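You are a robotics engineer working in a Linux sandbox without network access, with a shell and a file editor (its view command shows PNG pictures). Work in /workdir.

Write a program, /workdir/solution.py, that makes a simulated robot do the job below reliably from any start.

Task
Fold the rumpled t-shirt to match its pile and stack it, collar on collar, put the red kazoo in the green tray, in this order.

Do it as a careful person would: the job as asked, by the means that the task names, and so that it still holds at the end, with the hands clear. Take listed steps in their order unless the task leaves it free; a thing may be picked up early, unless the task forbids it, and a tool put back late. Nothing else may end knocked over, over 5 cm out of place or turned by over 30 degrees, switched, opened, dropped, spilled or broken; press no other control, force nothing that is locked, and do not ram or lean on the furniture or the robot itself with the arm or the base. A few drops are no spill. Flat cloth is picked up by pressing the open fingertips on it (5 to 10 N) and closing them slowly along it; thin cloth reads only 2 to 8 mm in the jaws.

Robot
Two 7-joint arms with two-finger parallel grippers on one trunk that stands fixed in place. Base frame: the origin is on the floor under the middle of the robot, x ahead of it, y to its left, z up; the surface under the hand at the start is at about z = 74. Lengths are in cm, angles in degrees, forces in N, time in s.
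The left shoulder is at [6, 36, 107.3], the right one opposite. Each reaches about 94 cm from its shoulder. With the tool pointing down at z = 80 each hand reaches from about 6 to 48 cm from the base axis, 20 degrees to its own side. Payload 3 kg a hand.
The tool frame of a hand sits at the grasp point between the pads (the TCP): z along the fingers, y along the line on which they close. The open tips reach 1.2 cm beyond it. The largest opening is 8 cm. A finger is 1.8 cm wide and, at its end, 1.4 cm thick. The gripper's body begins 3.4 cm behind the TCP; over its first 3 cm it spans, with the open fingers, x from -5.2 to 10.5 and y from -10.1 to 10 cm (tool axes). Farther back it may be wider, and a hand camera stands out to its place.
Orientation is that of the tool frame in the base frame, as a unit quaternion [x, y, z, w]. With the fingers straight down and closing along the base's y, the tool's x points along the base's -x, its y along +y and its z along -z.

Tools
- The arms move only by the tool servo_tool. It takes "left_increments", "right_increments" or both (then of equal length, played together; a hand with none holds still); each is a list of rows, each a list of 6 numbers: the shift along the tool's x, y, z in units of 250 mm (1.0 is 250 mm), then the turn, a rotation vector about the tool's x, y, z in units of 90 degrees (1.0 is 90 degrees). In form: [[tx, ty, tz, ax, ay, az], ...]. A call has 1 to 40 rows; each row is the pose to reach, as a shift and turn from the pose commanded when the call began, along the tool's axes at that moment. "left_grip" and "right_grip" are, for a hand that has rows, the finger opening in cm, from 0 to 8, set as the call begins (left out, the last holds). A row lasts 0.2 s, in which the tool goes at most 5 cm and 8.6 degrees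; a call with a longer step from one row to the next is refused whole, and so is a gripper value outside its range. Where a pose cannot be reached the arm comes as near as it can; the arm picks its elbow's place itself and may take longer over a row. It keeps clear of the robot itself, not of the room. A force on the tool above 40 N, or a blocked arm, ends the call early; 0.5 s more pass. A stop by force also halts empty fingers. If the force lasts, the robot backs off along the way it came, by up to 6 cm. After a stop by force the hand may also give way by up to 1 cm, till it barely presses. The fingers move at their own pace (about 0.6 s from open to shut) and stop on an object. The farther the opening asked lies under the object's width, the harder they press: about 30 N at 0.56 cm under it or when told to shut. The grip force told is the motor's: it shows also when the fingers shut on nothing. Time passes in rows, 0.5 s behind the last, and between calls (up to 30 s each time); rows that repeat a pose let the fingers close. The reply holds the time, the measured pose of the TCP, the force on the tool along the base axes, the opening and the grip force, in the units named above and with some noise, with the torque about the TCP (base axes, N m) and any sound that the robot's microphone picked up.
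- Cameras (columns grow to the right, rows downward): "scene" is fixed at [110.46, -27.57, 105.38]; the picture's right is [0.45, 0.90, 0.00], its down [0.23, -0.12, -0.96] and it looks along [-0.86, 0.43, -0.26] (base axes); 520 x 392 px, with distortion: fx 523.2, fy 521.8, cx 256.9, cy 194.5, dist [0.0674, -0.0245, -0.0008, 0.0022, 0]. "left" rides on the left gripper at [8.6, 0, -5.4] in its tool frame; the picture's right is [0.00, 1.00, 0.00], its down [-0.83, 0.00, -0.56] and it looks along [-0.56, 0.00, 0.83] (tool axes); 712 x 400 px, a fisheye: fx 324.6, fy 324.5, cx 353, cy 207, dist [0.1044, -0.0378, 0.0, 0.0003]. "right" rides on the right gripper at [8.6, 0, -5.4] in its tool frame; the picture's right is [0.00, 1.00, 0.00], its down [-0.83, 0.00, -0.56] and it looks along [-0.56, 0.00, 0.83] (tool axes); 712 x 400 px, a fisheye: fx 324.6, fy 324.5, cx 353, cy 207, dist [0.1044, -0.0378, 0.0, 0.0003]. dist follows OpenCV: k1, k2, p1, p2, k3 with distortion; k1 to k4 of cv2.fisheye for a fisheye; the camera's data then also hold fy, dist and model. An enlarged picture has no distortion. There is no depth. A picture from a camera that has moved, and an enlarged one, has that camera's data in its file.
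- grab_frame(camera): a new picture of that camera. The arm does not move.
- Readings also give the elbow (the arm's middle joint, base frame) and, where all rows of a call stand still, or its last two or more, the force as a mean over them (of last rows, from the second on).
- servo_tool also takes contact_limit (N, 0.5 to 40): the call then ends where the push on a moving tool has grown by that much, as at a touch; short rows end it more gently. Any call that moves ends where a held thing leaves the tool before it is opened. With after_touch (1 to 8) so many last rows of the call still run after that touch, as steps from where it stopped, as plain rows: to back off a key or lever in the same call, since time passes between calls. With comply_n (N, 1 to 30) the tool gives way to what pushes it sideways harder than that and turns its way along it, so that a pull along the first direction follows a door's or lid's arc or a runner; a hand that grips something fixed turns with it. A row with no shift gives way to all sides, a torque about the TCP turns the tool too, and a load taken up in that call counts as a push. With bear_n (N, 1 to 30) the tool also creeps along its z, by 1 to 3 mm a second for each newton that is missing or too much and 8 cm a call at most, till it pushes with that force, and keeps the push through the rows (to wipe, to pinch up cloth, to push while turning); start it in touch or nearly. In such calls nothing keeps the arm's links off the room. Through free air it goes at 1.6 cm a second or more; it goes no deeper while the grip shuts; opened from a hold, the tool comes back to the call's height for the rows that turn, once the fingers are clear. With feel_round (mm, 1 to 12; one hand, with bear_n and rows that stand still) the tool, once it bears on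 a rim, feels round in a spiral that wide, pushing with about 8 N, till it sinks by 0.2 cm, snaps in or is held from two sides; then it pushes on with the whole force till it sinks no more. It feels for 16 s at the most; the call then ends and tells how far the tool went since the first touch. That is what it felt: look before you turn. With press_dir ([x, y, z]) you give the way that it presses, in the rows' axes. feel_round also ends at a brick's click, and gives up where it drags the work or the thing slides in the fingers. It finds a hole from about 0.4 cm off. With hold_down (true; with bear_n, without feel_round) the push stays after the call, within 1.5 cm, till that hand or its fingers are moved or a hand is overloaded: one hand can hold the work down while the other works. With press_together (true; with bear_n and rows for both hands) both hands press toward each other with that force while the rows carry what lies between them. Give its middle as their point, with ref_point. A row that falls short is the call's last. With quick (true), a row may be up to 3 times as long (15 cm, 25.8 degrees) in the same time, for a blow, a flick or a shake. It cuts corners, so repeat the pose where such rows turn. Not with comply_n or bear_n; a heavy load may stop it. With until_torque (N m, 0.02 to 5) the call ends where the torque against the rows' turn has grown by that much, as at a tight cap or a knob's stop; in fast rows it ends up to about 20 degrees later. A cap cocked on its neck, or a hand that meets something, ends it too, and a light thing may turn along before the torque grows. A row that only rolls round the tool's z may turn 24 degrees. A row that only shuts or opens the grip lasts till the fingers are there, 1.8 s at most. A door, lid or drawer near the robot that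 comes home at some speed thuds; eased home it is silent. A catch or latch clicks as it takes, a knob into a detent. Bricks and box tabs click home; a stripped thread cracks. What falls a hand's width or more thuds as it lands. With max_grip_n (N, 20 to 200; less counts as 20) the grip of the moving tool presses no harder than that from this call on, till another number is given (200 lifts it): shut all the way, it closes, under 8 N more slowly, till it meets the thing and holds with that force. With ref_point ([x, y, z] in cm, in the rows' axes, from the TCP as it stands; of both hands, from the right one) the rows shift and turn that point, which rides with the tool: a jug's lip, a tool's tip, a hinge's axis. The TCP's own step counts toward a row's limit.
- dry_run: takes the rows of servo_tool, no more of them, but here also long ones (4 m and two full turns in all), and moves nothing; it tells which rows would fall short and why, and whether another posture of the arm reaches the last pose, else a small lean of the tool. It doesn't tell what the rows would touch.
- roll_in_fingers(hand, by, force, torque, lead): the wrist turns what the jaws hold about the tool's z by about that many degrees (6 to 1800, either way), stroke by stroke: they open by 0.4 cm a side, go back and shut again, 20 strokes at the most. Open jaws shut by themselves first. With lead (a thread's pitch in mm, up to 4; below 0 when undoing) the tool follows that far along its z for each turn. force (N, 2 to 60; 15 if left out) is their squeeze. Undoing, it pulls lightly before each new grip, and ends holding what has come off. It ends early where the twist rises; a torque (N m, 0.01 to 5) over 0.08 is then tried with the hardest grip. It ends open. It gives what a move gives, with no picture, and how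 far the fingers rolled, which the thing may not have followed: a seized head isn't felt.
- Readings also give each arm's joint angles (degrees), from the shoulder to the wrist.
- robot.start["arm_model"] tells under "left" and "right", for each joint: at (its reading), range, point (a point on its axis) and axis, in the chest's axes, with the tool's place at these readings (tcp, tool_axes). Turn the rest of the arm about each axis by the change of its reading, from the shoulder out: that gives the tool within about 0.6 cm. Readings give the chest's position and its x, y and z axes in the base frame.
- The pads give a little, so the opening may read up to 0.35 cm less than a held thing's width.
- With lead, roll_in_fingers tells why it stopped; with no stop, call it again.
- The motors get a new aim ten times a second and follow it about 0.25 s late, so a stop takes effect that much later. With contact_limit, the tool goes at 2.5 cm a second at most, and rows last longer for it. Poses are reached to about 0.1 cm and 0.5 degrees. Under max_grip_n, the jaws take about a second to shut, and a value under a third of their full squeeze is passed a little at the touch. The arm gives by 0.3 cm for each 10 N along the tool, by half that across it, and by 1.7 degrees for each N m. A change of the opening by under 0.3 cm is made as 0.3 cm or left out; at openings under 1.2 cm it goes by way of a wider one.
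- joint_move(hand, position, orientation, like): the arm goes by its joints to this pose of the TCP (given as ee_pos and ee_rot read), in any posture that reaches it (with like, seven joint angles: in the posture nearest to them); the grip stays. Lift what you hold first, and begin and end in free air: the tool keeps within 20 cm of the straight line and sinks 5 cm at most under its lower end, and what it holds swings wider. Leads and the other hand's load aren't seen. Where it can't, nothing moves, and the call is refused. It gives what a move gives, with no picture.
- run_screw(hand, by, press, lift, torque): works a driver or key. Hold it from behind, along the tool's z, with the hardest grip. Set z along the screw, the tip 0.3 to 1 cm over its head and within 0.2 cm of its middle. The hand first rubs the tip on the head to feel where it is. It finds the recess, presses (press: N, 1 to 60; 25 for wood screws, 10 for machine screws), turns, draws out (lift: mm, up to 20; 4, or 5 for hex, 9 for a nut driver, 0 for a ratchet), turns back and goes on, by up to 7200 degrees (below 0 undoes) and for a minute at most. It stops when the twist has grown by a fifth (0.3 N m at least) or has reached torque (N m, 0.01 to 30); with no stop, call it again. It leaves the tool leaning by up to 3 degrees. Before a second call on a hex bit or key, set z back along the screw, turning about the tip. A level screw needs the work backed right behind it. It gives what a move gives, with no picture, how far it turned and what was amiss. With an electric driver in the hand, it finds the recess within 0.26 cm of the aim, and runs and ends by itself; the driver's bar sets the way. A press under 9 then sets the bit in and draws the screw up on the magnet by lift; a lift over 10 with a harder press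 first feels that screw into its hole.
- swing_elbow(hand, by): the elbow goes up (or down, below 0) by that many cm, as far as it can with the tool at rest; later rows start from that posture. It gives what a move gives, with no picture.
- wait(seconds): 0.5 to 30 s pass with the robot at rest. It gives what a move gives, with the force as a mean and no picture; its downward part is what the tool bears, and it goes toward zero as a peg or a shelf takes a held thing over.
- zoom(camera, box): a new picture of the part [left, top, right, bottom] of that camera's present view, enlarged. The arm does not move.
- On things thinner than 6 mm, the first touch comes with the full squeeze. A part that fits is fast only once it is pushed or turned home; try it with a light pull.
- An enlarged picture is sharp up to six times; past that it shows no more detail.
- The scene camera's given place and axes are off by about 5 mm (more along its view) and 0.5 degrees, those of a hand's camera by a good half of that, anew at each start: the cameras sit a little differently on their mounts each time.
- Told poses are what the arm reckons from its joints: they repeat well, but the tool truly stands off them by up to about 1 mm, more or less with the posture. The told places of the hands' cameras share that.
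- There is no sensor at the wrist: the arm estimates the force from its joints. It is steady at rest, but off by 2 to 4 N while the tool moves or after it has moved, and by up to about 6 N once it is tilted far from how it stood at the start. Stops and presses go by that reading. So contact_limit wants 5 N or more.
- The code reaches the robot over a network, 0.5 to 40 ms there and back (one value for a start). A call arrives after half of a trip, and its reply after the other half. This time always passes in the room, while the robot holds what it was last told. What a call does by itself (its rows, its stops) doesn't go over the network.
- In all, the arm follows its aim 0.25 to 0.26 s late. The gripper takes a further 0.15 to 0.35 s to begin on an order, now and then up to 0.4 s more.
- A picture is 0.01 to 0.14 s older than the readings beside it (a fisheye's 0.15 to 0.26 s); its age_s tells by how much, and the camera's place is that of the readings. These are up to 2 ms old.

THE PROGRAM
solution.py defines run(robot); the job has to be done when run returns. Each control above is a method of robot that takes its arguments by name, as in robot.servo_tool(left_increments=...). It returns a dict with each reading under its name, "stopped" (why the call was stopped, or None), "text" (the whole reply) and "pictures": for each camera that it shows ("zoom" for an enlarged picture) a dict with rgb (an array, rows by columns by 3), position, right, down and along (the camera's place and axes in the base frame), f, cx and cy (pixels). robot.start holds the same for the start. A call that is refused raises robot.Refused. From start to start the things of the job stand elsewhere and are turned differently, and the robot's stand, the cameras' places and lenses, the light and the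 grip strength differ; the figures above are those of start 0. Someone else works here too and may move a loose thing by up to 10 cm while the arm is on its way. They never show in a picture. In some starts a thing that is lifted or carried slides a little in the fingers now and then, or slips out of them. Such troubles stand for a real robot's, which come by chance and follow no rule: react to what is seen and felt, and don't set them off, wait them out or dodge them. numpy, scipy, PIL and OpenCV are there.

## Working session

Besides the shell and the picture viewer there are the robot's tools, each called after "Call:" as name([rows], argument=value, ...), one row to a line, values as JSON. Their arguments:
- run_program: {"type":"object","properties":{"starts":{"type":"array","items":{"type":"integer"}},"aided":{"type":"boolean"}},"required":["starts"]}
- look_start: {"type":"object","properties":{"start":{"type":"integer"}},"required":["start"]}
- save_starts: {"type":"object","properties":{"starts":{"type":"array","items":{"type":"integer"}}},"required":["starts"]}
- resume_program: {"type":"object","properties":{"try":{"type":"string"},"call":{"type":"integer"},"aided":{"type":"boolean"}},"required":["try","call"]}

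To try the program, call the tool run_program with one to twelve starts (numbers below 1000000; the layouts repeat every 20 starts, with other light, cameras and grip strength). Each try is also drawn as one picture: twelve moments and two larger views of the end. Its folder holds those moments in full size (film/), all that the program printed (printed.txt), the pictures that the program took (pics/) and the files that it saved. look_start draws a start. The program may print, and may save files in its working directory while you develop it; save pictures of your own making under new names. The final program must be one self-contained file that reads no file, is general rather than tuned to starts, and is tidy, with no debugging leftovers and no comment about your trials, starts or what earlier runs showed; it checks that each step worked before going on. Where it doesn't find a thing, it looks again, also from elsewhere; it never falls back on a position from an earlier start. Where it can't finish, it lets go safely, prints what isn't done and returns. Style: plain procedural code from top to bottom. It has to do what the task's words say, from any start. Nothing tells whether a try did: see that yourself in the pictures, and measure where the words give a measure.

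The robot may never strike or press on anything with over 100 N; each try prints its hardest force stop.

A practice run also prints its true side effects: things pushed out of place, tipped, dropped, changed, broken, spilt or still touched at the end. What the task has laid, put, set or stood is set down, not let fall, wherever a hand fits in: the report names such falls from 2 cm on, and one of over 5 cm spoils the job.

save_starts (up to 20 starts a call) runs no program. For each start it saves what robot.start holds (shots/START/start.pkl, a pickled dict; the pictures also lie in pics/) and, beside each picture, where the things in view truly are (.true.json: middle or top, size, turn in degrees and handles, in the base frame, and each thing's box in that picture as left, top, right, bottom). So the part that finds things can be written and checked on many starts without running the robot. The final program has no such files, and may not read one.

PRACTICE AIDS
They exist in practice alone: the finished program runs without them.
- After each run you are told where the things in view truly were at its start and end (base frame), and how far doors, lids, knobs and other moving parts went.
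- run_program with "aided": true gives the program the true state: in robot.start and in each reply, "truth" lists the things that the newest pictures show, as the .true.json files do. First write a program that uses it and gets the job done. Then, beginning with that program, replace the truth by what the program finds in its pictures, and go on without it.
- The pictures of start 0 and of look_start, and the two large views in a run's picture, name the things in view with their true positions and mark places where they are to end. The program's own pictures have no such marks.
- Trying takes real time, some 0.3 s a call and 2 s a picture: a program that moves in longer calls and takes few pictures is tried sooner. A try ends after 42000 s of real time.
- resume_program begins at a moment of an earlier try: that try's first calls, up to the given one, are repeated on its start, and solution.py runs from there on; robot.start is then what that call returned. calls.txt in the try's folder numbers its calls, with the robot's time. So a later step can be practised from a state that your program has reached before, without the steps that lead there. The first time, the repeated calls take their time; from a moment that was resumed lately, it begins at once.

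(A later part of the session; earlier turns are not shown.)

```bash
cd /workdir; S="401 403 406 407 408 409 411 412 413 416 417 418"; for s in $S; do echo "== $s: $(cat runs/026_start$s/printed.txt)"; done; python dev/fin2.py 026 $S; cp dev/t.png dev/t_fin.png; python dev/st.py 026=$(echo $S | tr ' ' ','); cp dev/t.png dev/t_st.png
```

```text
== 401: 
== 403: 
== 406: 
== 407: 
== 408: 
== 409: 
== 411: 
== 412: 
== 413: 
== 416: 
== 417: 
== 418: 
401 pile [ 46.1 -57.3] -27 22.5 19.1 top 78.7 moved [-0.1  0.1] -2 beyond: collar 0.8 fold -0.4 left 1.4 right 1.3
 208:124 stick [0.9 0.5 0.4 0.7] -4 sq 0.91 size [0.  2.4] over 1.6  pile [0.9 0.4 0.5 0.6] 0.91
 208:264 stick [1.2 0.4 0.8 0.8] 0 sq 0.88 size [-0.3  2.8] over 1.8  pile [0.9 0.4 0.6 0.5] 0.91
 209:276 stick [0.9 0.4 0.7 0.6] -4 sq 0.91 size [0.1 1.4] over 1.5  pile [1.  0.4 0.4 0.5] 0.92
 205:135 stick [1.  0.4 0.8 0.9] -2 sq 0.88 size [0.2 2.4] over 1.7  pile [0.8 0.4 0.6 0.5] 0.91
     200 stick [1.4 0.3 0.3 1.4] 2 sq 0.87 size [-0.1  2.6] over 1.7  pile [0.9 0.5 0.3 0.8] 0.91
     201 stick [1.4 0.6 0.8 0.8] -2 sq 0.87 size [-0.3  2.8] over 1.4  pile [0.9 0.4 0.6 0.4] 0.91
     203 stick [1.3 0.4 0.5 0.6] -2 sq 0.89 size [-0.2  2.4] over 1.3  pile [0.8 0.4 0.6 0.4] 0.92
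     205 stick [1.  0.3 0.3 0.4] 0 sq 0.92 size [-0.6  0.6] over 0.6  pile [0.9 0.4 0.6 0.5] 0.91
     206 stick [1.1 0.2 0.4 0.5] 0 sq 0.92 size [-0.6  1.4] over 0.8  pile [0.9 0.4 0.3 0.7] 0.91
     208 stick [1.4 0.2 0.5 0.5] -4 sq 0.90 size [0.6 1.9] over 1.3  pile [0.9 0.4 0.6 0.5] 0.91
     209 stick [1.1 0.3 0.6 0.9] -4 sq 0.89 size [-0.2  1.9] over 1.8  pile [1.  0.4 0.3 0.5] 0.92
     211 stick [1.6 0.2 0.3 0.4] 0 sq 0.91 size [0.6 0.8] over 0.6  pile [0.9 0.3 0.5 0.5] 0.92
     213 stick [0.9 0.2 0.5 0.7] 0 sq 0.91 size [0.5 1.5] over 0.9  pile [0.9 0.4 0.5 0.4] 0.92
     216 stick [1.2 0.4 0.6 0.2] 0 sq 0.92 size [0.7 1.8] over 1.4  pile [1.  0.4 0.4 0.7] 0.91
     217 stick [1.1 0.3 1.2 0.2] 0 sq 0.88 size [-0.4  2.3] over 1.4  pile [0.8 0.4 0.5 0.5] 0.92
     218 stick [1.8 0.7 0.5 0.2] -4 sq 0.88 size [0.6 2.5] over 1.8  pile [0.9 0.4 0.5 0.6] 0.91
 307:102 stick [1.1 0.4 1.  0.8] -4 sq 0.87 size [0.3 2.5] over 3.1  pile [1.  0.4 0.3 0.8] 0.92
     300 stick [1.1 0.4 0.4 0.3] -2 sq 0.93 size [0.2 1.4] over 1.8  pile [1.  0.4 0.4 0.7] 0.91
     302 stick [0.2 0.6 1.1 0.7] 0 sq 0.90 size [-0.2  2.2] over 1.5  pile [0.9 0.4 0.6 0.6] 0.91
     304 stick [1.  0.7 0.5 0.4] -4 sq 0.91 size [0.  2.1] over 1.2  pile [0.9 0.4 0.4 0.7] 0.91
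     305 stick [1.2 0.3 0.6 0.2] -6 sq 0.92 size [-0.   2.4] over 1.6  pile [0.8 0.4 0.5 0.5] 0.92
     307 stick [1.2 0.4 0.9 0.3] -6 sq 0.89 size [0.7 1.5] over 1.8  pile [0.9 0.4 0.3 0.7] 0.92
     308 stick [0.9 0.3 0.6 0.3] 0 sq 0.93 size [-0.3  0.6] over 0.6  pile [0.9 0.4 0.3 0.7] 0.91
     309 stick [1.1 0.4 0.6 0.4] -4 sq 0.90 size [0.5 1.9] over 1.6  pile [0.9 0.4 0.5 0.6] 0.92
     310 stick [1.2 0.5 0.4 0.8] -4 sq 0.89 size [-0.1  2.4] over 2.3  pile [0.9 0.4 0.5 0.6] 0.91
     312 stick [1.  0.7 0.4 0.8] 2 sq 0.88 size [1.  0.7] over 0.5  pile [0.8 0.4 0.5 0.6] 0.91
     314 stick [0.8 0.2 0.3 0.7] -4 sq 0.92 size [0.1 1.5] over 0.8  pile [0.9 0.4 0.5 0.5] 0.92
     315 stick [0.9 0.2 0.3 0.3] 0 sq 0.93 size [-0.8  0.7] over 0.5  pile [0.9 0.4 0.7 0.4] 0.91
     319 stick [1.2 0.2 0.4 0.5] -2 sq 0.91 size [0.2 1.5] over 0.9  pile [0.8 0.4 0.4 0.5] 0.92
     401 stick [1.4 0.4 1.  0.3] -4 sq 0.89 size [0.2 2.3] over 1.2  pile [1.  0.4 0.4 0.9] 0.90
     403 stick [0.8 0.7 1.2 0.3] -2 sq 0.89 size [-0.   1.9] over 1.4  pile [0.8 0.4 0.4 0.4] 0.93
     406 stick [1.3 0.2 0.4 0.6] -2 sq 0.91 size [0.5 1.9] over 1.5  pile [1.  0.4 0.3 0.5] 0.92
     407 stick [1.1 0.5 0.5 0.6] -2 sq 0.89 size [-0.6  0.4] over 0.9  pile [0.8 0.3 0.6 0.3] 0.92
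     408 stick [1.4 0.3 0.6 0.3] -2 sq 0.91 size [-0.2  0.9] over 0.7  pile [0.9 0.4 0.6 0.5] 0.91
     409 stick [0.8 0.1 0.2 0.2] 0 sq 0.94 size [-0.9 -1.2] over -0.2  pile [0.9 0.4 0.4 0.6] 0.92
     411 stick [1.1 0.4 0.3 1.1] -2 sq 0.89 size [-0.4  2.1] over 1.8  pile [0.8 0.3 0.5 0.4] 0.92
     412 stick [1.  0.3 0.7 0.4] 2 sq 0.91 size [0.4 1.5] over 1.8  pile [0.9 0.4 0.5 0.6] 0.91
     413 stick [1.7 0.3 0.6 0.3] -2 sq 0.89 size [0.1 2.2] over 1.4  pile [0.9 0.4 0.4 0.6] 0.92
     416 stick [1.2 0.5 0.6 0.5] -4 sq 0.91 size [0.1 1.7] over 1.0  pile [0.9 0.4 0.4 0.6] 0.92
     417 stick [1.3 0.2 0.2 0.3] -2 sq 0.92 size [-0.6  0.3] over 0.3  pile [1.  0.3 0.3 0.5] 0.92
     418 stick [0.8 0.3 0.4 0.7] 0 sq 0.90 size [-0.9  0.2] over 0.7  pile [0.8 0.4 0.6 0.5] 0.91
```

View /workdir/dev/t_fin.png

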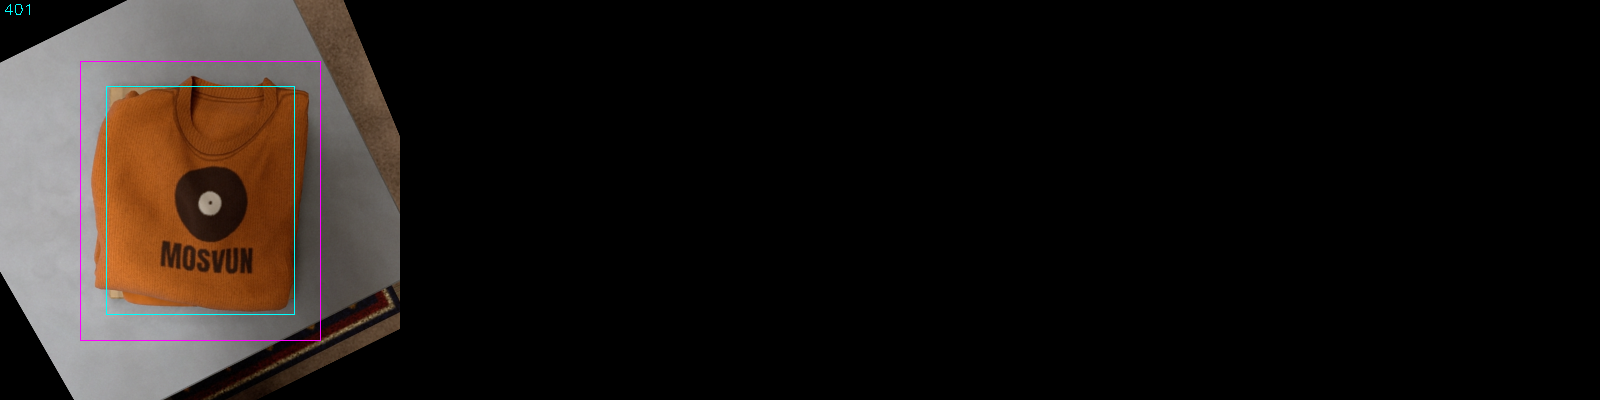

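```bash
cd /workdir && S="401,403,406,407,408,409,411,412,413,416,417,418"; cat dev/fin2.py | head -40; python dev/fin2.py 026 $S; cp dev/t.png dev/t_fin.png; cat dev/st.py
```

```text
"""fin2.py run starts: pile before and after stacking, from the run's own pictures"""
import sys,json,glob,numpy as np,cv2
exec(open('/workdir/solution.py').read())
exec(open('/workdir/dev/sheet2.py').read().split("def top")[0].split("exec(")[1].split("\n",1)[1])
def load(f):
    p=json.load(open(f[:-4]+'.json')); p['rgb']=cv2.imread(f)[...,::-1].copy()
    for k in ('position','right','down','along'): p[k]=np.array(p[k])
    return p
if __name__=='__main__':
  run=sys.argv[1]; ims=[]; size=400; half=20; k=size/2/half
  for s in sys.argv[2].split(','):
    d=f'/workdir/runs/{run}_start{s}/pics/'
    rs=sorted(glob.glob(d+'*_right.png')); zs=sorted(glob.glob(d+'*_zoom.png'))
    ov=load(rs[1]); now['table']=table_top(ov,from_above(ov,TABLE)); now['things']=np.zeros_like(now['table'])
    shirts=sorted(patches(coloured(from_above(ov,TABLE),"orange")&now['table'],150),key=squareness)
    p1=load(rs[2]); top=pile_height(ov,p1,grown(shirts[-1],3)); read_pile(p1,top,GRID[shirts[-1]].mean(0)); P0=dict(now['pile'])
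    before=load([r for r in rs if r<zs[-1]][-1]); read_pile(before,top,P0['middle']); P=now['pile']
    pic=load(zs[-1]); c=P['middle']; a=P['angle']
    loc=half-np.stack(np.meshgrid(*[np.arange(size)/k]*2,indexing='ij'),-1)
    im=np.clip(from_above(pic,top+1.2,c+turned(loc,a))[...,::-1]*150,0,255).astype(np.uint8).copy()
    px=lambda p:np.round((half-np.array(p))[...,::-1]*k).astype(np.int32)
    cv2.polylines(im,[px(rectangle(0,0,22.9,18.9))],True,(255,255,0),1)
    cv2.polylines(im,[px(rectangle(0,0,22.9+5,18.9+5))],True,(255,0,255),1)
    m=patches(coloured(from_above(pic,top+1.2),'orange')&now['table'],100)[0]; q=turned(GRID[m]-c,-a)
    print(s,'pile',c.round(1),round(a),round(P['long'],1),round(P['wide'],1),'top',round(top,1),'moved',(P['middle']-P0['middle']).round(1),round(P['angle']-P0['angle']),'beyond: collar %.1f fold %.1f left %.1f right %.1f'%(q[:,0].max()-11.45,-q[:,0].min()-11.45,q[:,1].max()-9.45,-q[:,1].min()-9.45))
    cv2.putText(im,f"{s}",(3,14),0,0.5,(255,255,0),1); ims.append(im)
  grid(ims,4)
401 pile [ 46.1 -57.3] -27 22.5 19.1 top 78.7 moved [-0.1  0.1] -2 beyond: collar 0.8 fold -0.4 left 1.4 right 1.3
403 pile [ 56.  -37.6] 4 22.0 18.6 top 78.7 moved [-0.1  0. ] 0 beyond: collar -0.0 fold -0.3 left 1.3 right 0.5
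406 pile [ 56.3 -37.7] 16 22.1 18.7 top 78.4 moved [ 0. -0.] 0 beyond: collar 0.2 fold 0.1 left 1.4 right 0.4
407 pile [ 46.2 -49.6] 31 22.1 18.6 top 78.8 moved [-0.1  0. ] 0 beyond: collar -0.3 fold -0.3 left -0.5 right 0.8
408 pile [ 47.  -45.1] -23 22.2 18.6 top 78.6 moved [0.  0.1] 0 beyond: collar 0.9 fold -1.0 left 0.6 right 0.1
409 pile [ 42.9 -34.9] 19 21.9 18.8 top 77.9 moved [0.7 1.6] 1 beyond: collar -0.1 fold -1.0 left -0.7 right -0.5
411 pile [ 46.3 -47.8] 35 22.1 18.5 top 78.3 moved [-0.1  0.1] 0 beyond: collar 0.7 fold -1.1 left 0.3 right 1.7
412 pile [ 46.4 -52.9] -33 22.2 18.7 top 78.5 moved [-0.1  0.1] 0 beyond: collar 0.1 fold 0.3 left 1.7 right -0.3
413 pile [ 52.  -52.6] 38 22.3 19.0 top 78.3 moved [0. 0.] 0 beyond: collar 0.9 fold -0.6 left 0.9 right 1.5
416 pile [ 48.5 -59.4] -20 22.3 18.8 top 78.0 moved [-0.1 -0. ] 1 beyond: collar 0.2 fold -0.1 left 0.7 right 1.1
417 pile [ 46.4 -53.9] 22 22.7 19.0 top 77.9 moved [-0.1  0.1] 0 beyond: collar 1.0 fold -0.9 left 0.4 right 0.2
418 pile [ 47.  -46.1] 12 21.9 18.4 top 79.3 moved [-0.2  0.1] 0 beyond: collar -0.0 fold -1.1 left -0.6 right 0.6
import sys,pickle
exec(open('/workdir/dev/fin2.py').read().split("if __name__")[0])
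def cases():
    for run,sps in (('023','208:124,208:264,209:276,205:135,200,201,203,205,206,208,209,211,213,216,217,218'),('025','307:102,300,302,304,305,307,308,309,310,312,314,315,319'))+tuple(tuple(a.split('=')) for a in sys.argv[1:]):
      for sp in sps.split(','):
        s,n=(sp+':999').split(':')[:2]; n=int(n); d=f'/workdir/runs/{run}_start{s}/pics/'
        num=lambda f:int(f.split('/')[-1][:3])
        rs=[f for f in sorted(glob.glob(d+'*_right.png')) if num(f)<=n]; zs=[f for f in sorted(glob.glob(d+'*_zoom.png')) if num(f)<=n]
        yield sp,load(rs[1]),load(rs[2]),load([r for r in rs if r<zs[-1]][-1]),load(zs[-2]),load(zs[-1])
def stick(mask,angle):
    best=None
    for a in angle+np.arange(-10,11,2):
        q=turned(GRID[mask],-a); out=[]
        for ax in (0,1):
            for sg in (1,-1):
                x=sg*q[:,ax]; n,e=np.histogram(x,np.arange(x.min(),x.max()+0.5,0.4))
                cum=np.sort(x)[::-1]; dens=len(x)/np.ptp(np.percentile(x,[25,75]))/2   # cells per cm of depth
                k=np.arange(len(cum)); edge=np.median((cum+k/dens)[int(1.5*dens):int(3*dens)])  # mean place of the edge
                out.append(x.max()-edge)
        if best is None or sum(out)<sum(best[0]): best=out,a-angle
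    return np.array(best[0]),best[1]
ims=[]; size=250; half=15; k=size/2/half
for sp,ov,p1,before,pk,picture in cases():
    now['table']=table_top(ov,from_above(ov,TABLE)); now['things']=np.zeros_like(now['table'])
    shirts=sorted(patches(coloured(from_above(ov,TABLE),"orange")&now['table'],150),key=squareness)
    top=pile_height(ov,p1,grown(shirts[-1],3)); read_pile(p1,top,GRID[shirts[-1]].mean(0)); read_pile(before,top,now['pile']['middle']); pile=now['pile']
    ref=patches(coloured(from_above(p1, top-0.5), "orange") & now["table"], 100); ref=min(ref,key=lambda m:length(GRID[m].mean(0)-pile['middle']))
    found = patches(coloured(from_above(picture, top + 1.5), "orange") & now["table"], 100)[0]
    spots = turned(GRID[found] - pile["middle"], -pile["angle"]) - [0.3,0]
    h=np.array([pile['long']+0.6,pile['wide']])/2
    over=np.array([spots.max(0),-spots.min(0)])-h
    st,a=stick(found,pile['angle'])
    print('%8s'%sp,'stick',st.round(1),int(a),'sq %.2f'%squareness(found),'size',over.sum(0).round(1),'over %.1f'%over.max(),' pile',stick(ref,pile['angle'])[0].round(1),'%.2f'%squareness(ref))
    loc=half-np.stack(np.meshgrid(*[np.arange(size)/k]*2,indexing='ij'),-1)
    im=np.clip(from_above(picture,top+1.5,pile['middle']+turned(loc,pile['angle']))[...,::-1]*150,0,255).astype(np.uint8).copy()
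    cv2.putText(im,sp+' %.1f %.1f %.2f'%(st[0],st[2:].max(),squareness(found)),(3,14),0,0.5,(255,255,0),1); ims.append((squareness(found),im))
grid([i for _,i in sorted(ims,key=lambda t:t[0])],8)
```

View /workdir/dev/t_fin.png

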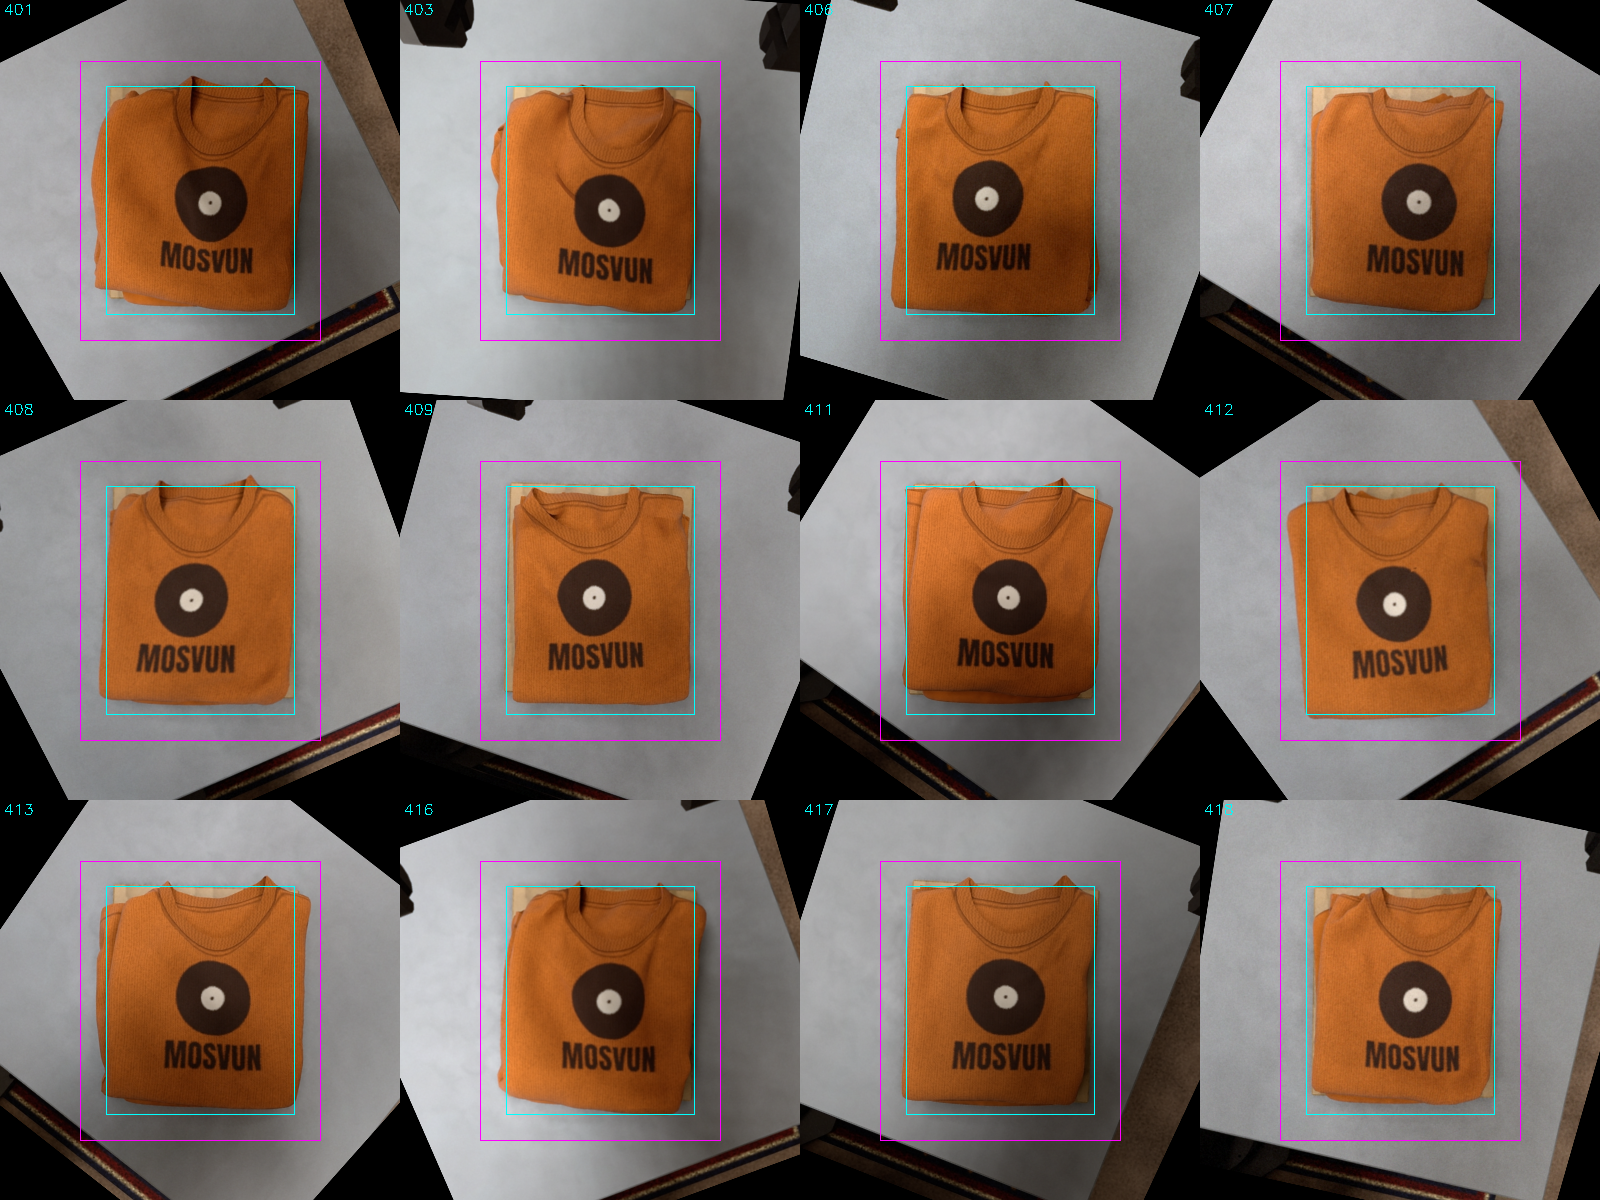

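```bash
cd /workdir && sed -n 420,800p solution.py
```

```text
        return False
    patch = min(found, key=lambda patch: length(GRID[patch].mean(0) - near))
    middle, long, wide, angle = box(patch)
    printed = read_print(picture, top, patch)
    if printed is None or length(middle - near) > 14:
        return False
    angle = printed[1] + wrap(angle - printed[1], 90)
    now["pile"] = {"middle": middle, "angle": angle, "long": long, "wide": wide, "top": top, "label": printed[0]}
    now["board"] = polygon(rectangle(middle, angle, long + 3, wide + 3))
    note_room()
    return True


def find_pile(overview, shirts):
    """Measure the pile, which is the squarest of the orange patches unless a closer look shows otherwise."""
    for shift, height, index in (([0, 0], 38, -1), ([0, 12], 44, -1), ([0, 0], 38, 0), ([-3, -4], 34, -1)):
        near = GRID[shirts[index]].mean(0)
        picture = look("right", near + shift, height)
        top = pile_height(overview, picture, grown(shirts[index], 3))
        if top is not None and TABLE + 3 < top < TABLE + 12 and read_pile(picture, top, near):
            now["shirt"] = GRID[shirts[-1 - index]].mean(0)
            return
    raise Failed("the pile could not be measured")


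# ---------------------------------------------------------------- the shirt in a picture

# Half of the flat shirt: across from its middle, and up from its hem.
HEM, CUFF, COLLAR, PRINT = np.array([[14.6, 0], [24.3, 30.2], [0, 41.5], [0, 29.7]])
EDGE = [[0, 0], HEM, [14.8, 23.8], [18.6, 22.4], CUFF, [13.7, 37.6], [6.3, 41.5], [3.5, 40.6], [0, 40.3]]
SEAMS = [[[0, 1.1], [14, 1.1]], [[17.9, 23.2], [23.2, 30.5]],
         [[14.6, 24.2], [12.6, 27.5], [11.9, 31.5], [12.4, 35], [13.4, 37.2]],
         [[6, 40.3], [3.3, 39], [0, 38.6]]]
STRIP = np.array([[7.5, 38.6], [-7.5, 38.6], [7.5, -2], [-7.5, -2]])  # the half fold's pinches and their goals
OUTLINE = np.vstack([EDGE, np.array(EDGE)[-2:0:-1] * [-1, 1]])


def samples(lines):
    """Points 1.5 cm apart along lines on both halves of the shirt, and the normals there."""
    points, normals = [], []
    for line in lines:
        for start, end in zip(np.array(line[:-1], float), np.array(line[1:], float)):
            count = max(1, round(length(end - start) / 1.5))
            points += [start + (end - start) * (k + 0.5) / count for k in range(count)]
            normals += [-across(end - start) / length(end - start)] * count
    return [np.vstack([half, np.array(half) * [-1, 1]]) for half in (points, normals)]


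def contour_of(mask):
    """The points round a patch and the outward normals there."""
    contour = max(cv2.findContours(mask.astype(np.uint8), cv2.RETR_EXTERNAL, cv2.CHAIN_APPROX_NONE)[0], key=len)
    points = contour[:, 0, ::-1] * CELL + CORNER
    tangents = gaussian_filter1d(points, 4, axis=0, order=1, mode="wrap")
    normals = tangents[:, ::-1] * [1, -1] / np.maximum(length(tangents), 1e-6)[:, None]
    if (normals * (points - points.mean(0))).sum() < 0:
        normals = -normals
    return points, normals


def dark_lines(picture, mask, z):
    """Points on the thin dark lines of stitching and creases, and the normals there."""
    low, high = GRID[mask].min(0), GRID[mask].max(0)
    grid = np.stack(np.meshgrid(*(np.arange(a, b, 0.1) for a, b in zip(low, high)), indexing="ij"), -1)
    image = from_above(picture, z, grid)
    shade = cv2.GaussianBlur(np.log(image[..., 0] + 0.05), (0, 0), 1.1)
    xx, xy, yy = (cv2.Sobel(shade, -1, columns, 2 - columns) for columns in range(3))
    ridge = (xx + yy) / 2 + np.hypot((xx - yy) / 2, xy)
    cloth = at(grown(mask, -0.5), grid) & (cv2.blur(image[..., 0], (9, 9)) > 0.68 * np.median(image[at(mask, grid), 0]))
    lines = cloth & (ridge > max(0.05, 3.2 * np.percentile(ridge[cloth], 70)))
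    angles = np.arctan2(2 * xy[lines], (xx - yy)[lines])[::2] / 2
    if len(angles) == 0:
        return CORNER[None], np.eye(2)[:1]
    return grid[lines][::2], np.column_stack([np.cos(angles), np.sin(angles)])


def placed(fit, points):
    """Points of the flat shirt, where a fit puts them on the table."""
    return np.asarray(points, float) @ fit[:2] + fit[2]


def doubled(normals):
    """Normals with their angles doubled, so that opposite ones become equal."""
    return np.column_stack([normals[:, 0] ** 2 - normals[:, 1] ** 2, 2 * normals[:, 0] * normals[:, 1]])


def rough_fits(mask, features, label):
    """The few places and turns at which the flat shirt's edges and seams meet the most of what is seen."""
    middle = GRID[mask].mean(0)
    cells = np.stack(np.meshgrid(*[np.arange(-56, 57)] * 2, indexing="ij"), -1) + middle
    near = []
    for (points, normals), period in zip(features, (360, 180)):
        maps = []
        for angle in range(0, 360, 15):
            chosen = points[abs(wrap(heading(normals.T) - angle, period)) < 20]
            empty = np.ones(cells.shape[:2], np.uint8)
            empty[tuple(np.clip(np.round(chosen - middle).astype(int) + 56, 0, 112).T)] = 0
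            maps.append(np.exp(-np.minimum(cv2.distanceTransform(empty, cv2.DIST_L2, 3), 9) ** 2 / 3.5))
        near.append(maps)
    covered = at(mask, cells).astype(np.float32)
    printed = np.zeros_like(covered) if label is None else np.exp(-length(cells - label) ** 2 / 12)
    body = np.array([[u, v] for u in range(-12, 13, 6) for v in range(3, 40, 6)])
    found = []
    for angle in range(0, 360, 6):
        terms = [(covered, point, 0.5) for point in body] + [(printed, PRINT, 20)]
        for maps, (points, normals), weight in zip(near, PATTERN, (1.0, 0.7)):
            bins = np.round((heading(normals.T) + angle) / 15).astype(int) % 24
            terms += [(maps[index], point, weight) for index, point in zip(bins, points)]
        offsets = np.round(turned([term[1] - [0, 22] for term in terms], angle)).astype(int) + 31
        score = sum(weight * image[i:i + 51, j:j + 51] for (image, _, weight), (i, j) in zip(terms, offsets))
        shift = np.array(np.unravel_index(score.argmax(), score.shape)) - 25
        found.append((score.max(), angle, middle + shift - turned([0, 22], angle)))
    fits = []
    for _, angle, origin in sorted(found, key=lambda item: -item[0]):
        if all(abs(wrap(angle - heading(fit[0]))) > 15 for fit in fits) and len(fits) < 4:
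            fits.append(np.vstack([turned(np.eye(2), angle), origin]))
    return fits


def refined(fit, features, pattern):
    """The fit drawn onto the nearest like edges and seams, with a little stretch; and how well each point meets."""
    trees = [cKDTree(np.column_stack([points, 4 * kind(normals)]))
             for (points, normals), kind in zip(features, (np.asarray, lambda n: doubled(n) / 2))]
    for reach in (2.5, 2.5, 2, 2, 1.5, 1.5, 1.2, 1.2):
        rows, goals, meets = [], [], []
        for tree, (points, normals), kind in zip(trees, pattern, (np.asarray, lambda n: doubled(n) / 2)):
            normals = normals @ fit[:2]
            distance, index = tree.query(np.column_stack([placed(fit, points), 4 * kind(normals)]))
            meets.append(np.exp(-(distance / reach) ** 2 / 2))
            weighted = normals * np.sqrt(meets[-1])[:, None]
            rows.append(np.column_stack([points[:, :1] * weighted, points[:, 1:] * weighted, weighted]))
            goals.append((tree.data[index, :2] * weighted).sum(1))
        rigid = turned(np.eye(2), heading(fit[0] - across(fit[1]))).ravel()
        rows += [25 * np.eye(6)[:4], 0.1 * np.eye(6)[4:]]
        goals += [25 * rigid, 0.1 * fit[2]]
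        fit = np.linalg.lstsq(np.vstack(rows), np.concatenate(goals), rcond=None)[0].reshape(3, 2)
    return fit, meets


PATTERN = [samples([EDGE]), samples(SEAMS)]


def read_shirt(picture, mask):
    """Fit the flat shirt to what is seen of it, and tell whether its front is up."""
    z = TABLE + 0.4
    features = [contour_of(mask), dark_lines(picture, mask, z)]
    label = white_label(picture, z, mask)
    best = None
    for fit in rough_fits(mask, features, label):
        fit, meets = refined(fit, features, PATTERN)
        flat = polygon(placed(fit, OUTLINE))
        overlap = (flat & mask).sum() / (flat | mask).sum()
        score = meets[0].sum() + 0.7 * meets[1].sum() + 30 * overlap
        if label is not None:
            score += 20 * np.exp(-length(placed(fit, PRINT) - label) ** 2 / 12)
        if best is None or score > best["score"]:
            best = {"fit": fit, "score": score, "overlap": overlap}
    image = from_above(picture, z)
    chest = mask & (length(GRID - placed(best["fit"], PRINT - [0, 1.5])) < 7)
    ink = grown(grown(chest & (image[..., 0] < 0.55 * np.median(image[mask, 0])), -0.25), 0.25)
    return dict(best, mask=mask, features=features, front=ink.sum() * CELL ** 2 > 6)


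def shirt_mask(picture, near):
    """The orange patch near a place, apart from what the pile covers in this picture."""
    pile, eye = now["pile"], picture["position"]
    foot = rectangle(pile["middle"], pile["angle"], pile["long"] + 2, pile["wide"] + 2)
    top = eye[:2] + (foot - eye[:2]) * (eye[2] - TABLE) / (eye[2] - pile["top"])
    mask = coloured(from_above(picture, TABLE + 0.4), "orange") & grown(now["table"], 3)
    mask = grown(grown(mask & ~polygon(hull(np.vstack([foot, top]))), -0.3), 0.3)
    found = patches(grown(grown(mask, 0.5), -0.5) | mask, 25)
    if not found:
        return None
    return max(found, key=lambda patch: patch.sum() / (1 + (length(GRID[patch].mean(0) - near) / 20) ** 2))


def see_shirt(size=31, height=62):
    """Look down on the whole shirt with the right hand, with the left one out of the way."""
    best = None
    elsewhere = [[48, -15], [56, -40], [48, 10], [68, -15]]
    for _ in range(5):
        near = np.array(now["shirt"], float)
        travel({"left": rest_pose("left"), "right": view_pose("right", near, height, lean=22)})
        picture = snap("right", rectangle(near, 0, 2 * size, 2 * size))
        mask = shirt_mask(picture, near)
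        if mask is None:
            now["shirt"], size, height = (elsewhere or [near]).pop(0), 40, 62
            continue
        best = picture, mask
        low, high = GRID[mask].min(0), GRID[mask].max(0)
        now["shirt"] = (low + high) / 2
        if (abs(np.array([low, high]) - near) < [min(size, 0.47 * height) - 1, size - 1]).all() or size > 33:
            break
        size, height = max(size + 2, 31), 62
    if best is None:
        raise Failed("the shirt was not found")
    note_things(best[0])
    return best


# ---------------------------------------------------------------- handling cloth

ORIGINS = GRID[50:380:7, 200:640:7].reshape(-1, 2)  # the places tried for laying cloth

# In the tool's frame: the underside of the gripper's body and of its camera, and the open fingertips.
BODY = np.array([[x, y, -3.4] for x in (-2.6, 0, 2.6) for y in np.linspace(-10.5, 10.5, 11)]
                + [[x, y, -3.6] for x in (7, 9, 10.8) for y in (-2.2, 0, 2.2)])
TIPS = np.array([[x, y, 1.2] for x in (-0.9, 0.9) for y in (-3, -1, 1, 3)])


def clearance(pose):
    """How far the gripper stays over the pile and the other things, and its body over the table."""
    points = pose[:3] + frame(pose).apply(np.vstack([BODY, TIPS]))
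    floor = np.select([at(now["board"], points[:, :2]), at(now["things"], points[:, :2])],
                      [now["pile"]["top"], TABLE + 2.7], [TABLE] * len(BODY) + [0] * len(TIPS))
    return (points[:, 2] - floor).min()


def pinch_poses(hand, place, yaw, turn=0, freedom=90):
    """Poses for a pinch with both fingertips level, best first; the wrist can go on by the turn."""
    middle = middle_yaw(hand, place)
    found = []
    for offset in [angle for angle in (0, 15, -15, 30, -30, 50, -50, 70, -70, 90) if abs(angle) <= freedom]:
        for flip in (0, 180):
            spin = middle + wrap(yaw + offset + flip - middle)
            strain = max(abs(spin - middle), abs(spin + turn - middle))
            for lean in (0, 10, -10, 20, -20, 30, -30):
                pose = np.concatenate([place, [TABLE + 1.3 + 0.004 * abs(lean), spin], lean * unit(spin)])
                if strain < 150 and NEAREST < wrist_distance(hand, pose) < REACH + 1.5:
                    found.append((abs(offset) + 0.7 * abs(lean) + 0.1 * strain + 0.4 * max(strain - 110, 0), pose))
    found.sort(key=lambda item: item[0])
    return list(islice((pose for _, pose in found if clearance(pose) > 0.4), 3))


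def approach(hand, pose, start=13):
    above = pose_at(hand, pose[:2], pose[2] + start, pose[3], pose[4:])
    return [above] + [pose + [0, 0, height, 0, 0, 0] for height in (3.2, 1.0, 0)]


def choose(options, then=None):
    """The best pinch pose for each hand with which the arms get there, and on along a given way."""
    for poses in sorted(product(*(enumerate(poses) for poses in options.values())),
                        key=lambda pairs: sum(rank for rank, _ in pairs))[:6]:
        poses = dict(zip(options, (pose for _, pose in poses)))
        onward = then(poses) if then else {hand: [] for hand in poses}
        if reachable({hand: approach(hand, pose)[::3] + onward[hand] for hand, pose in poses.items()}):
            return poses
    return None


def holding(hand):
    return 0.1 < gap(hand) < 2.5


def nip(hands):
    """Close the fingers along the cloth that they press on and lift a little; tell whether all hold."""
    for _ in range(2):  # A stop by force halts the fingers.
        if move({hand: [now[hand], raised(hand, 0.5), raised(hand, 1.5)] for hand in hands}, [1, 0.5, 1], grip=0):
            break
    return all(holding(hand) for hand in hands)


def pinch(poses, width=4.0, start=13):
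    """Come down from so high, press the open fingertips on the cloth with about 8 N and nip it."""
    paths = {hand: approach(hand, pose, start) for hand, pose in poses.items()}
    arrived = move({hand: path + path[-1:] for hand, path in paths.items()}, [9, 4.8, 2.2, 0.5, 1],
                   grip=width, pressing=True)
    if not arrived and any(now[hand][2] > pose[2] + 4 for hand, pose in poses.items()):
        return False
    if arrived:
        force = {hand: now["reply"][hand + "_ft_force"][2] for hand in poses}
        if not all(4 < value < 16 for value in force.values()):
            move({hand: [raised(hand, np.clip((value - 8) * 0.03, -0.2, 0.6))] for hand, value in force.items()},
                 1, pressing=True)
    return nip(poses)


def let_go(strokes, width=3.0):
    """Open, stroke the pinched tuft flat and rise."""
    move({hand: [now[hand]] + [now[hand] + [*stroke, height, 0, 0, 0] for height in (0, 5)]
          for hand, stroke in strokes.items()}, [1, 2, 2.5], grip=width)


def put_down():
    """Lay down whatever the hands still hold, clear of the other things, and let go."""
    held = [hand for hand in HANDS if holding(hand)]
    high = [hand for hand in held if now[hand][2] > TABLE + 10]
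    if len(high) == 1:
        hand, other = high[0], HANDS[high[0] == "left"]
        move({other: [raised(other, max(0, TABLE + 20 - now[other][2])), rest_pose(other)]}, 8, grip=4)
        _, origin, angle = best_place([0], lambda angle: lying_cost(everywhere(lattice(-18, 18, 20), angle))
                                      + strain([(hand, [-16, 0]), (hand, [16, 0])], angle))
        yaw = easy_yaw(hand, origin, now[hand][3], 360)
        move({hand: [pose_at(hand, origin + [x, 0], TABLE + z, yaw) for x, z in ((16, 48), (-16, 4))]}, 4.8)
        now["shirt"] = origin
    elif high:
        move({hand: [pose_at(hand, now[hand][:2], max(TABLE + 4, floor_at(now[hand][:2]) + 4), now[hand][3])]
              for hand in high}, 4.8)
    if held:
        let_go({hand: [0, 0] for hand in held}, 5)


def floor_at(place):
    return now["pile"]["top"] if at(grown(now["board"], 10), place) else TABLE


def everywhere(points, angle):
    return ORIGINS[:, None] + turned(np.reshape(points, (-1, 2)), angle)


def crowding(spots, margin, name="room"):
    """A cost for each origin that grows where its spots come nearer to an obstacle than the margin."""
    room = at(now[name], spots).min(1)
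    return np.maximum(margin - room, 0) ** 2 + 40 * np.maximum(-room, 0)


def lying_cost(spots):
    return 2 * crowding(spots, 4.5) + 1.5 * np.maximum(2.5 - at(now["inside"], spots).min(1), 0) ** 2


def strain(stops, angle):
    """A cost for each origin that grows where the hands' stops lie too far from their shoulders, or too near."""
    distances = np.hstack([length(everywhere(point, angle) - SHOULDER[hand][:2]) for hand, point in stops])
    return (0.5 * np.maximum(distances - 75, 0) ** 2 + 5 * np.maximum(distances - 81, 0) ** 2
            + np.maximum(30 - distances, 0) ** 2 + 0.0005 * (distances - 52) ** 2).sum(1)


def best_place(angles, cost):
    """The least of a cost over all origins and these angles, and the origin and angle that have it."""
    costs = np.array([cost(angle) + 0.002 * (angle - np.mean(angles)) ** 2 for angle in angles])
    turn, index = np.unravel_index(costs.argmin(), costs.shape)
    return costs.min(), ORIGINS[index], angles[turn]


def tip_near(edge, place, outward, within=7):
    """The most outstanding point of an outline near a place, or None."""
    close = edge[length(edge - place) < within]
    if len(close) == 0:
        return None
    return close[np.argmax((close - place) @ outward - 0.3 * length(close - place))]


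def inset(mask, tip, by):
    """The point so far from a tip toward the cloth behind it."""
    cloth = GRID[mask]
    return tip + by * unit(heading(cloth[length(cloth - tip) < 4].mean(0) - tip))


def workable(mask):
    """The part of the shirt on which the fingers can come down."""
    free = mask & (now["room"] > 2.5) & (now["inside"] > 0.8)
    return (patches(free, 10) or [mask])[0]


def corners_of(shirt, side):
    """The hem corner and the cuff's tip of one side: where to pinch each, and how far it lies from its place."""
    mask = workable(shirt["mask"])
    edge = contour_of(mask)[0]
    found = []
    for corner, outward in ((HEM, [0.7, -0.7]), (CUFF, [1, 0.1])):
        place = placed(shirt["fit"], corner * [side, 1])
        tip = tip_near(edge, place, np.multiply(outward, [side, 1]) @ shirt["fit"][:2], 11)
        found.append((None, 99) if tip is None else (inset(mask, tip, 2.1), length(tip - place)))
    return found


# ---------------------------------------------------------------- spreading the shirt

def pair_poses(middle, angle, half, z, yaws):
    return {hand: pose_at(hand, middle + turned([0, SIDE[hand] * half], angle), z, yaws[hand] + angle)
            for hand in HANDS}


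def pair_of(places):
    """Middle, turn from the y axis and half length of the line between the hands' places."""
    line = places["left"][:2] - places["right"][:2]
    return (places["left"][:2] + places["right"][:2]) / 2, wrap(heading(line) - 90), length(line) / 2


def plan_lay(cloth, stops, half, side, strip=None):
    """Plan to lay cloth given across and along the line between the hands, trailing to one side of that line."""
    depth, flip = cloth[:, 0].max(), np.array([side, 1])
```

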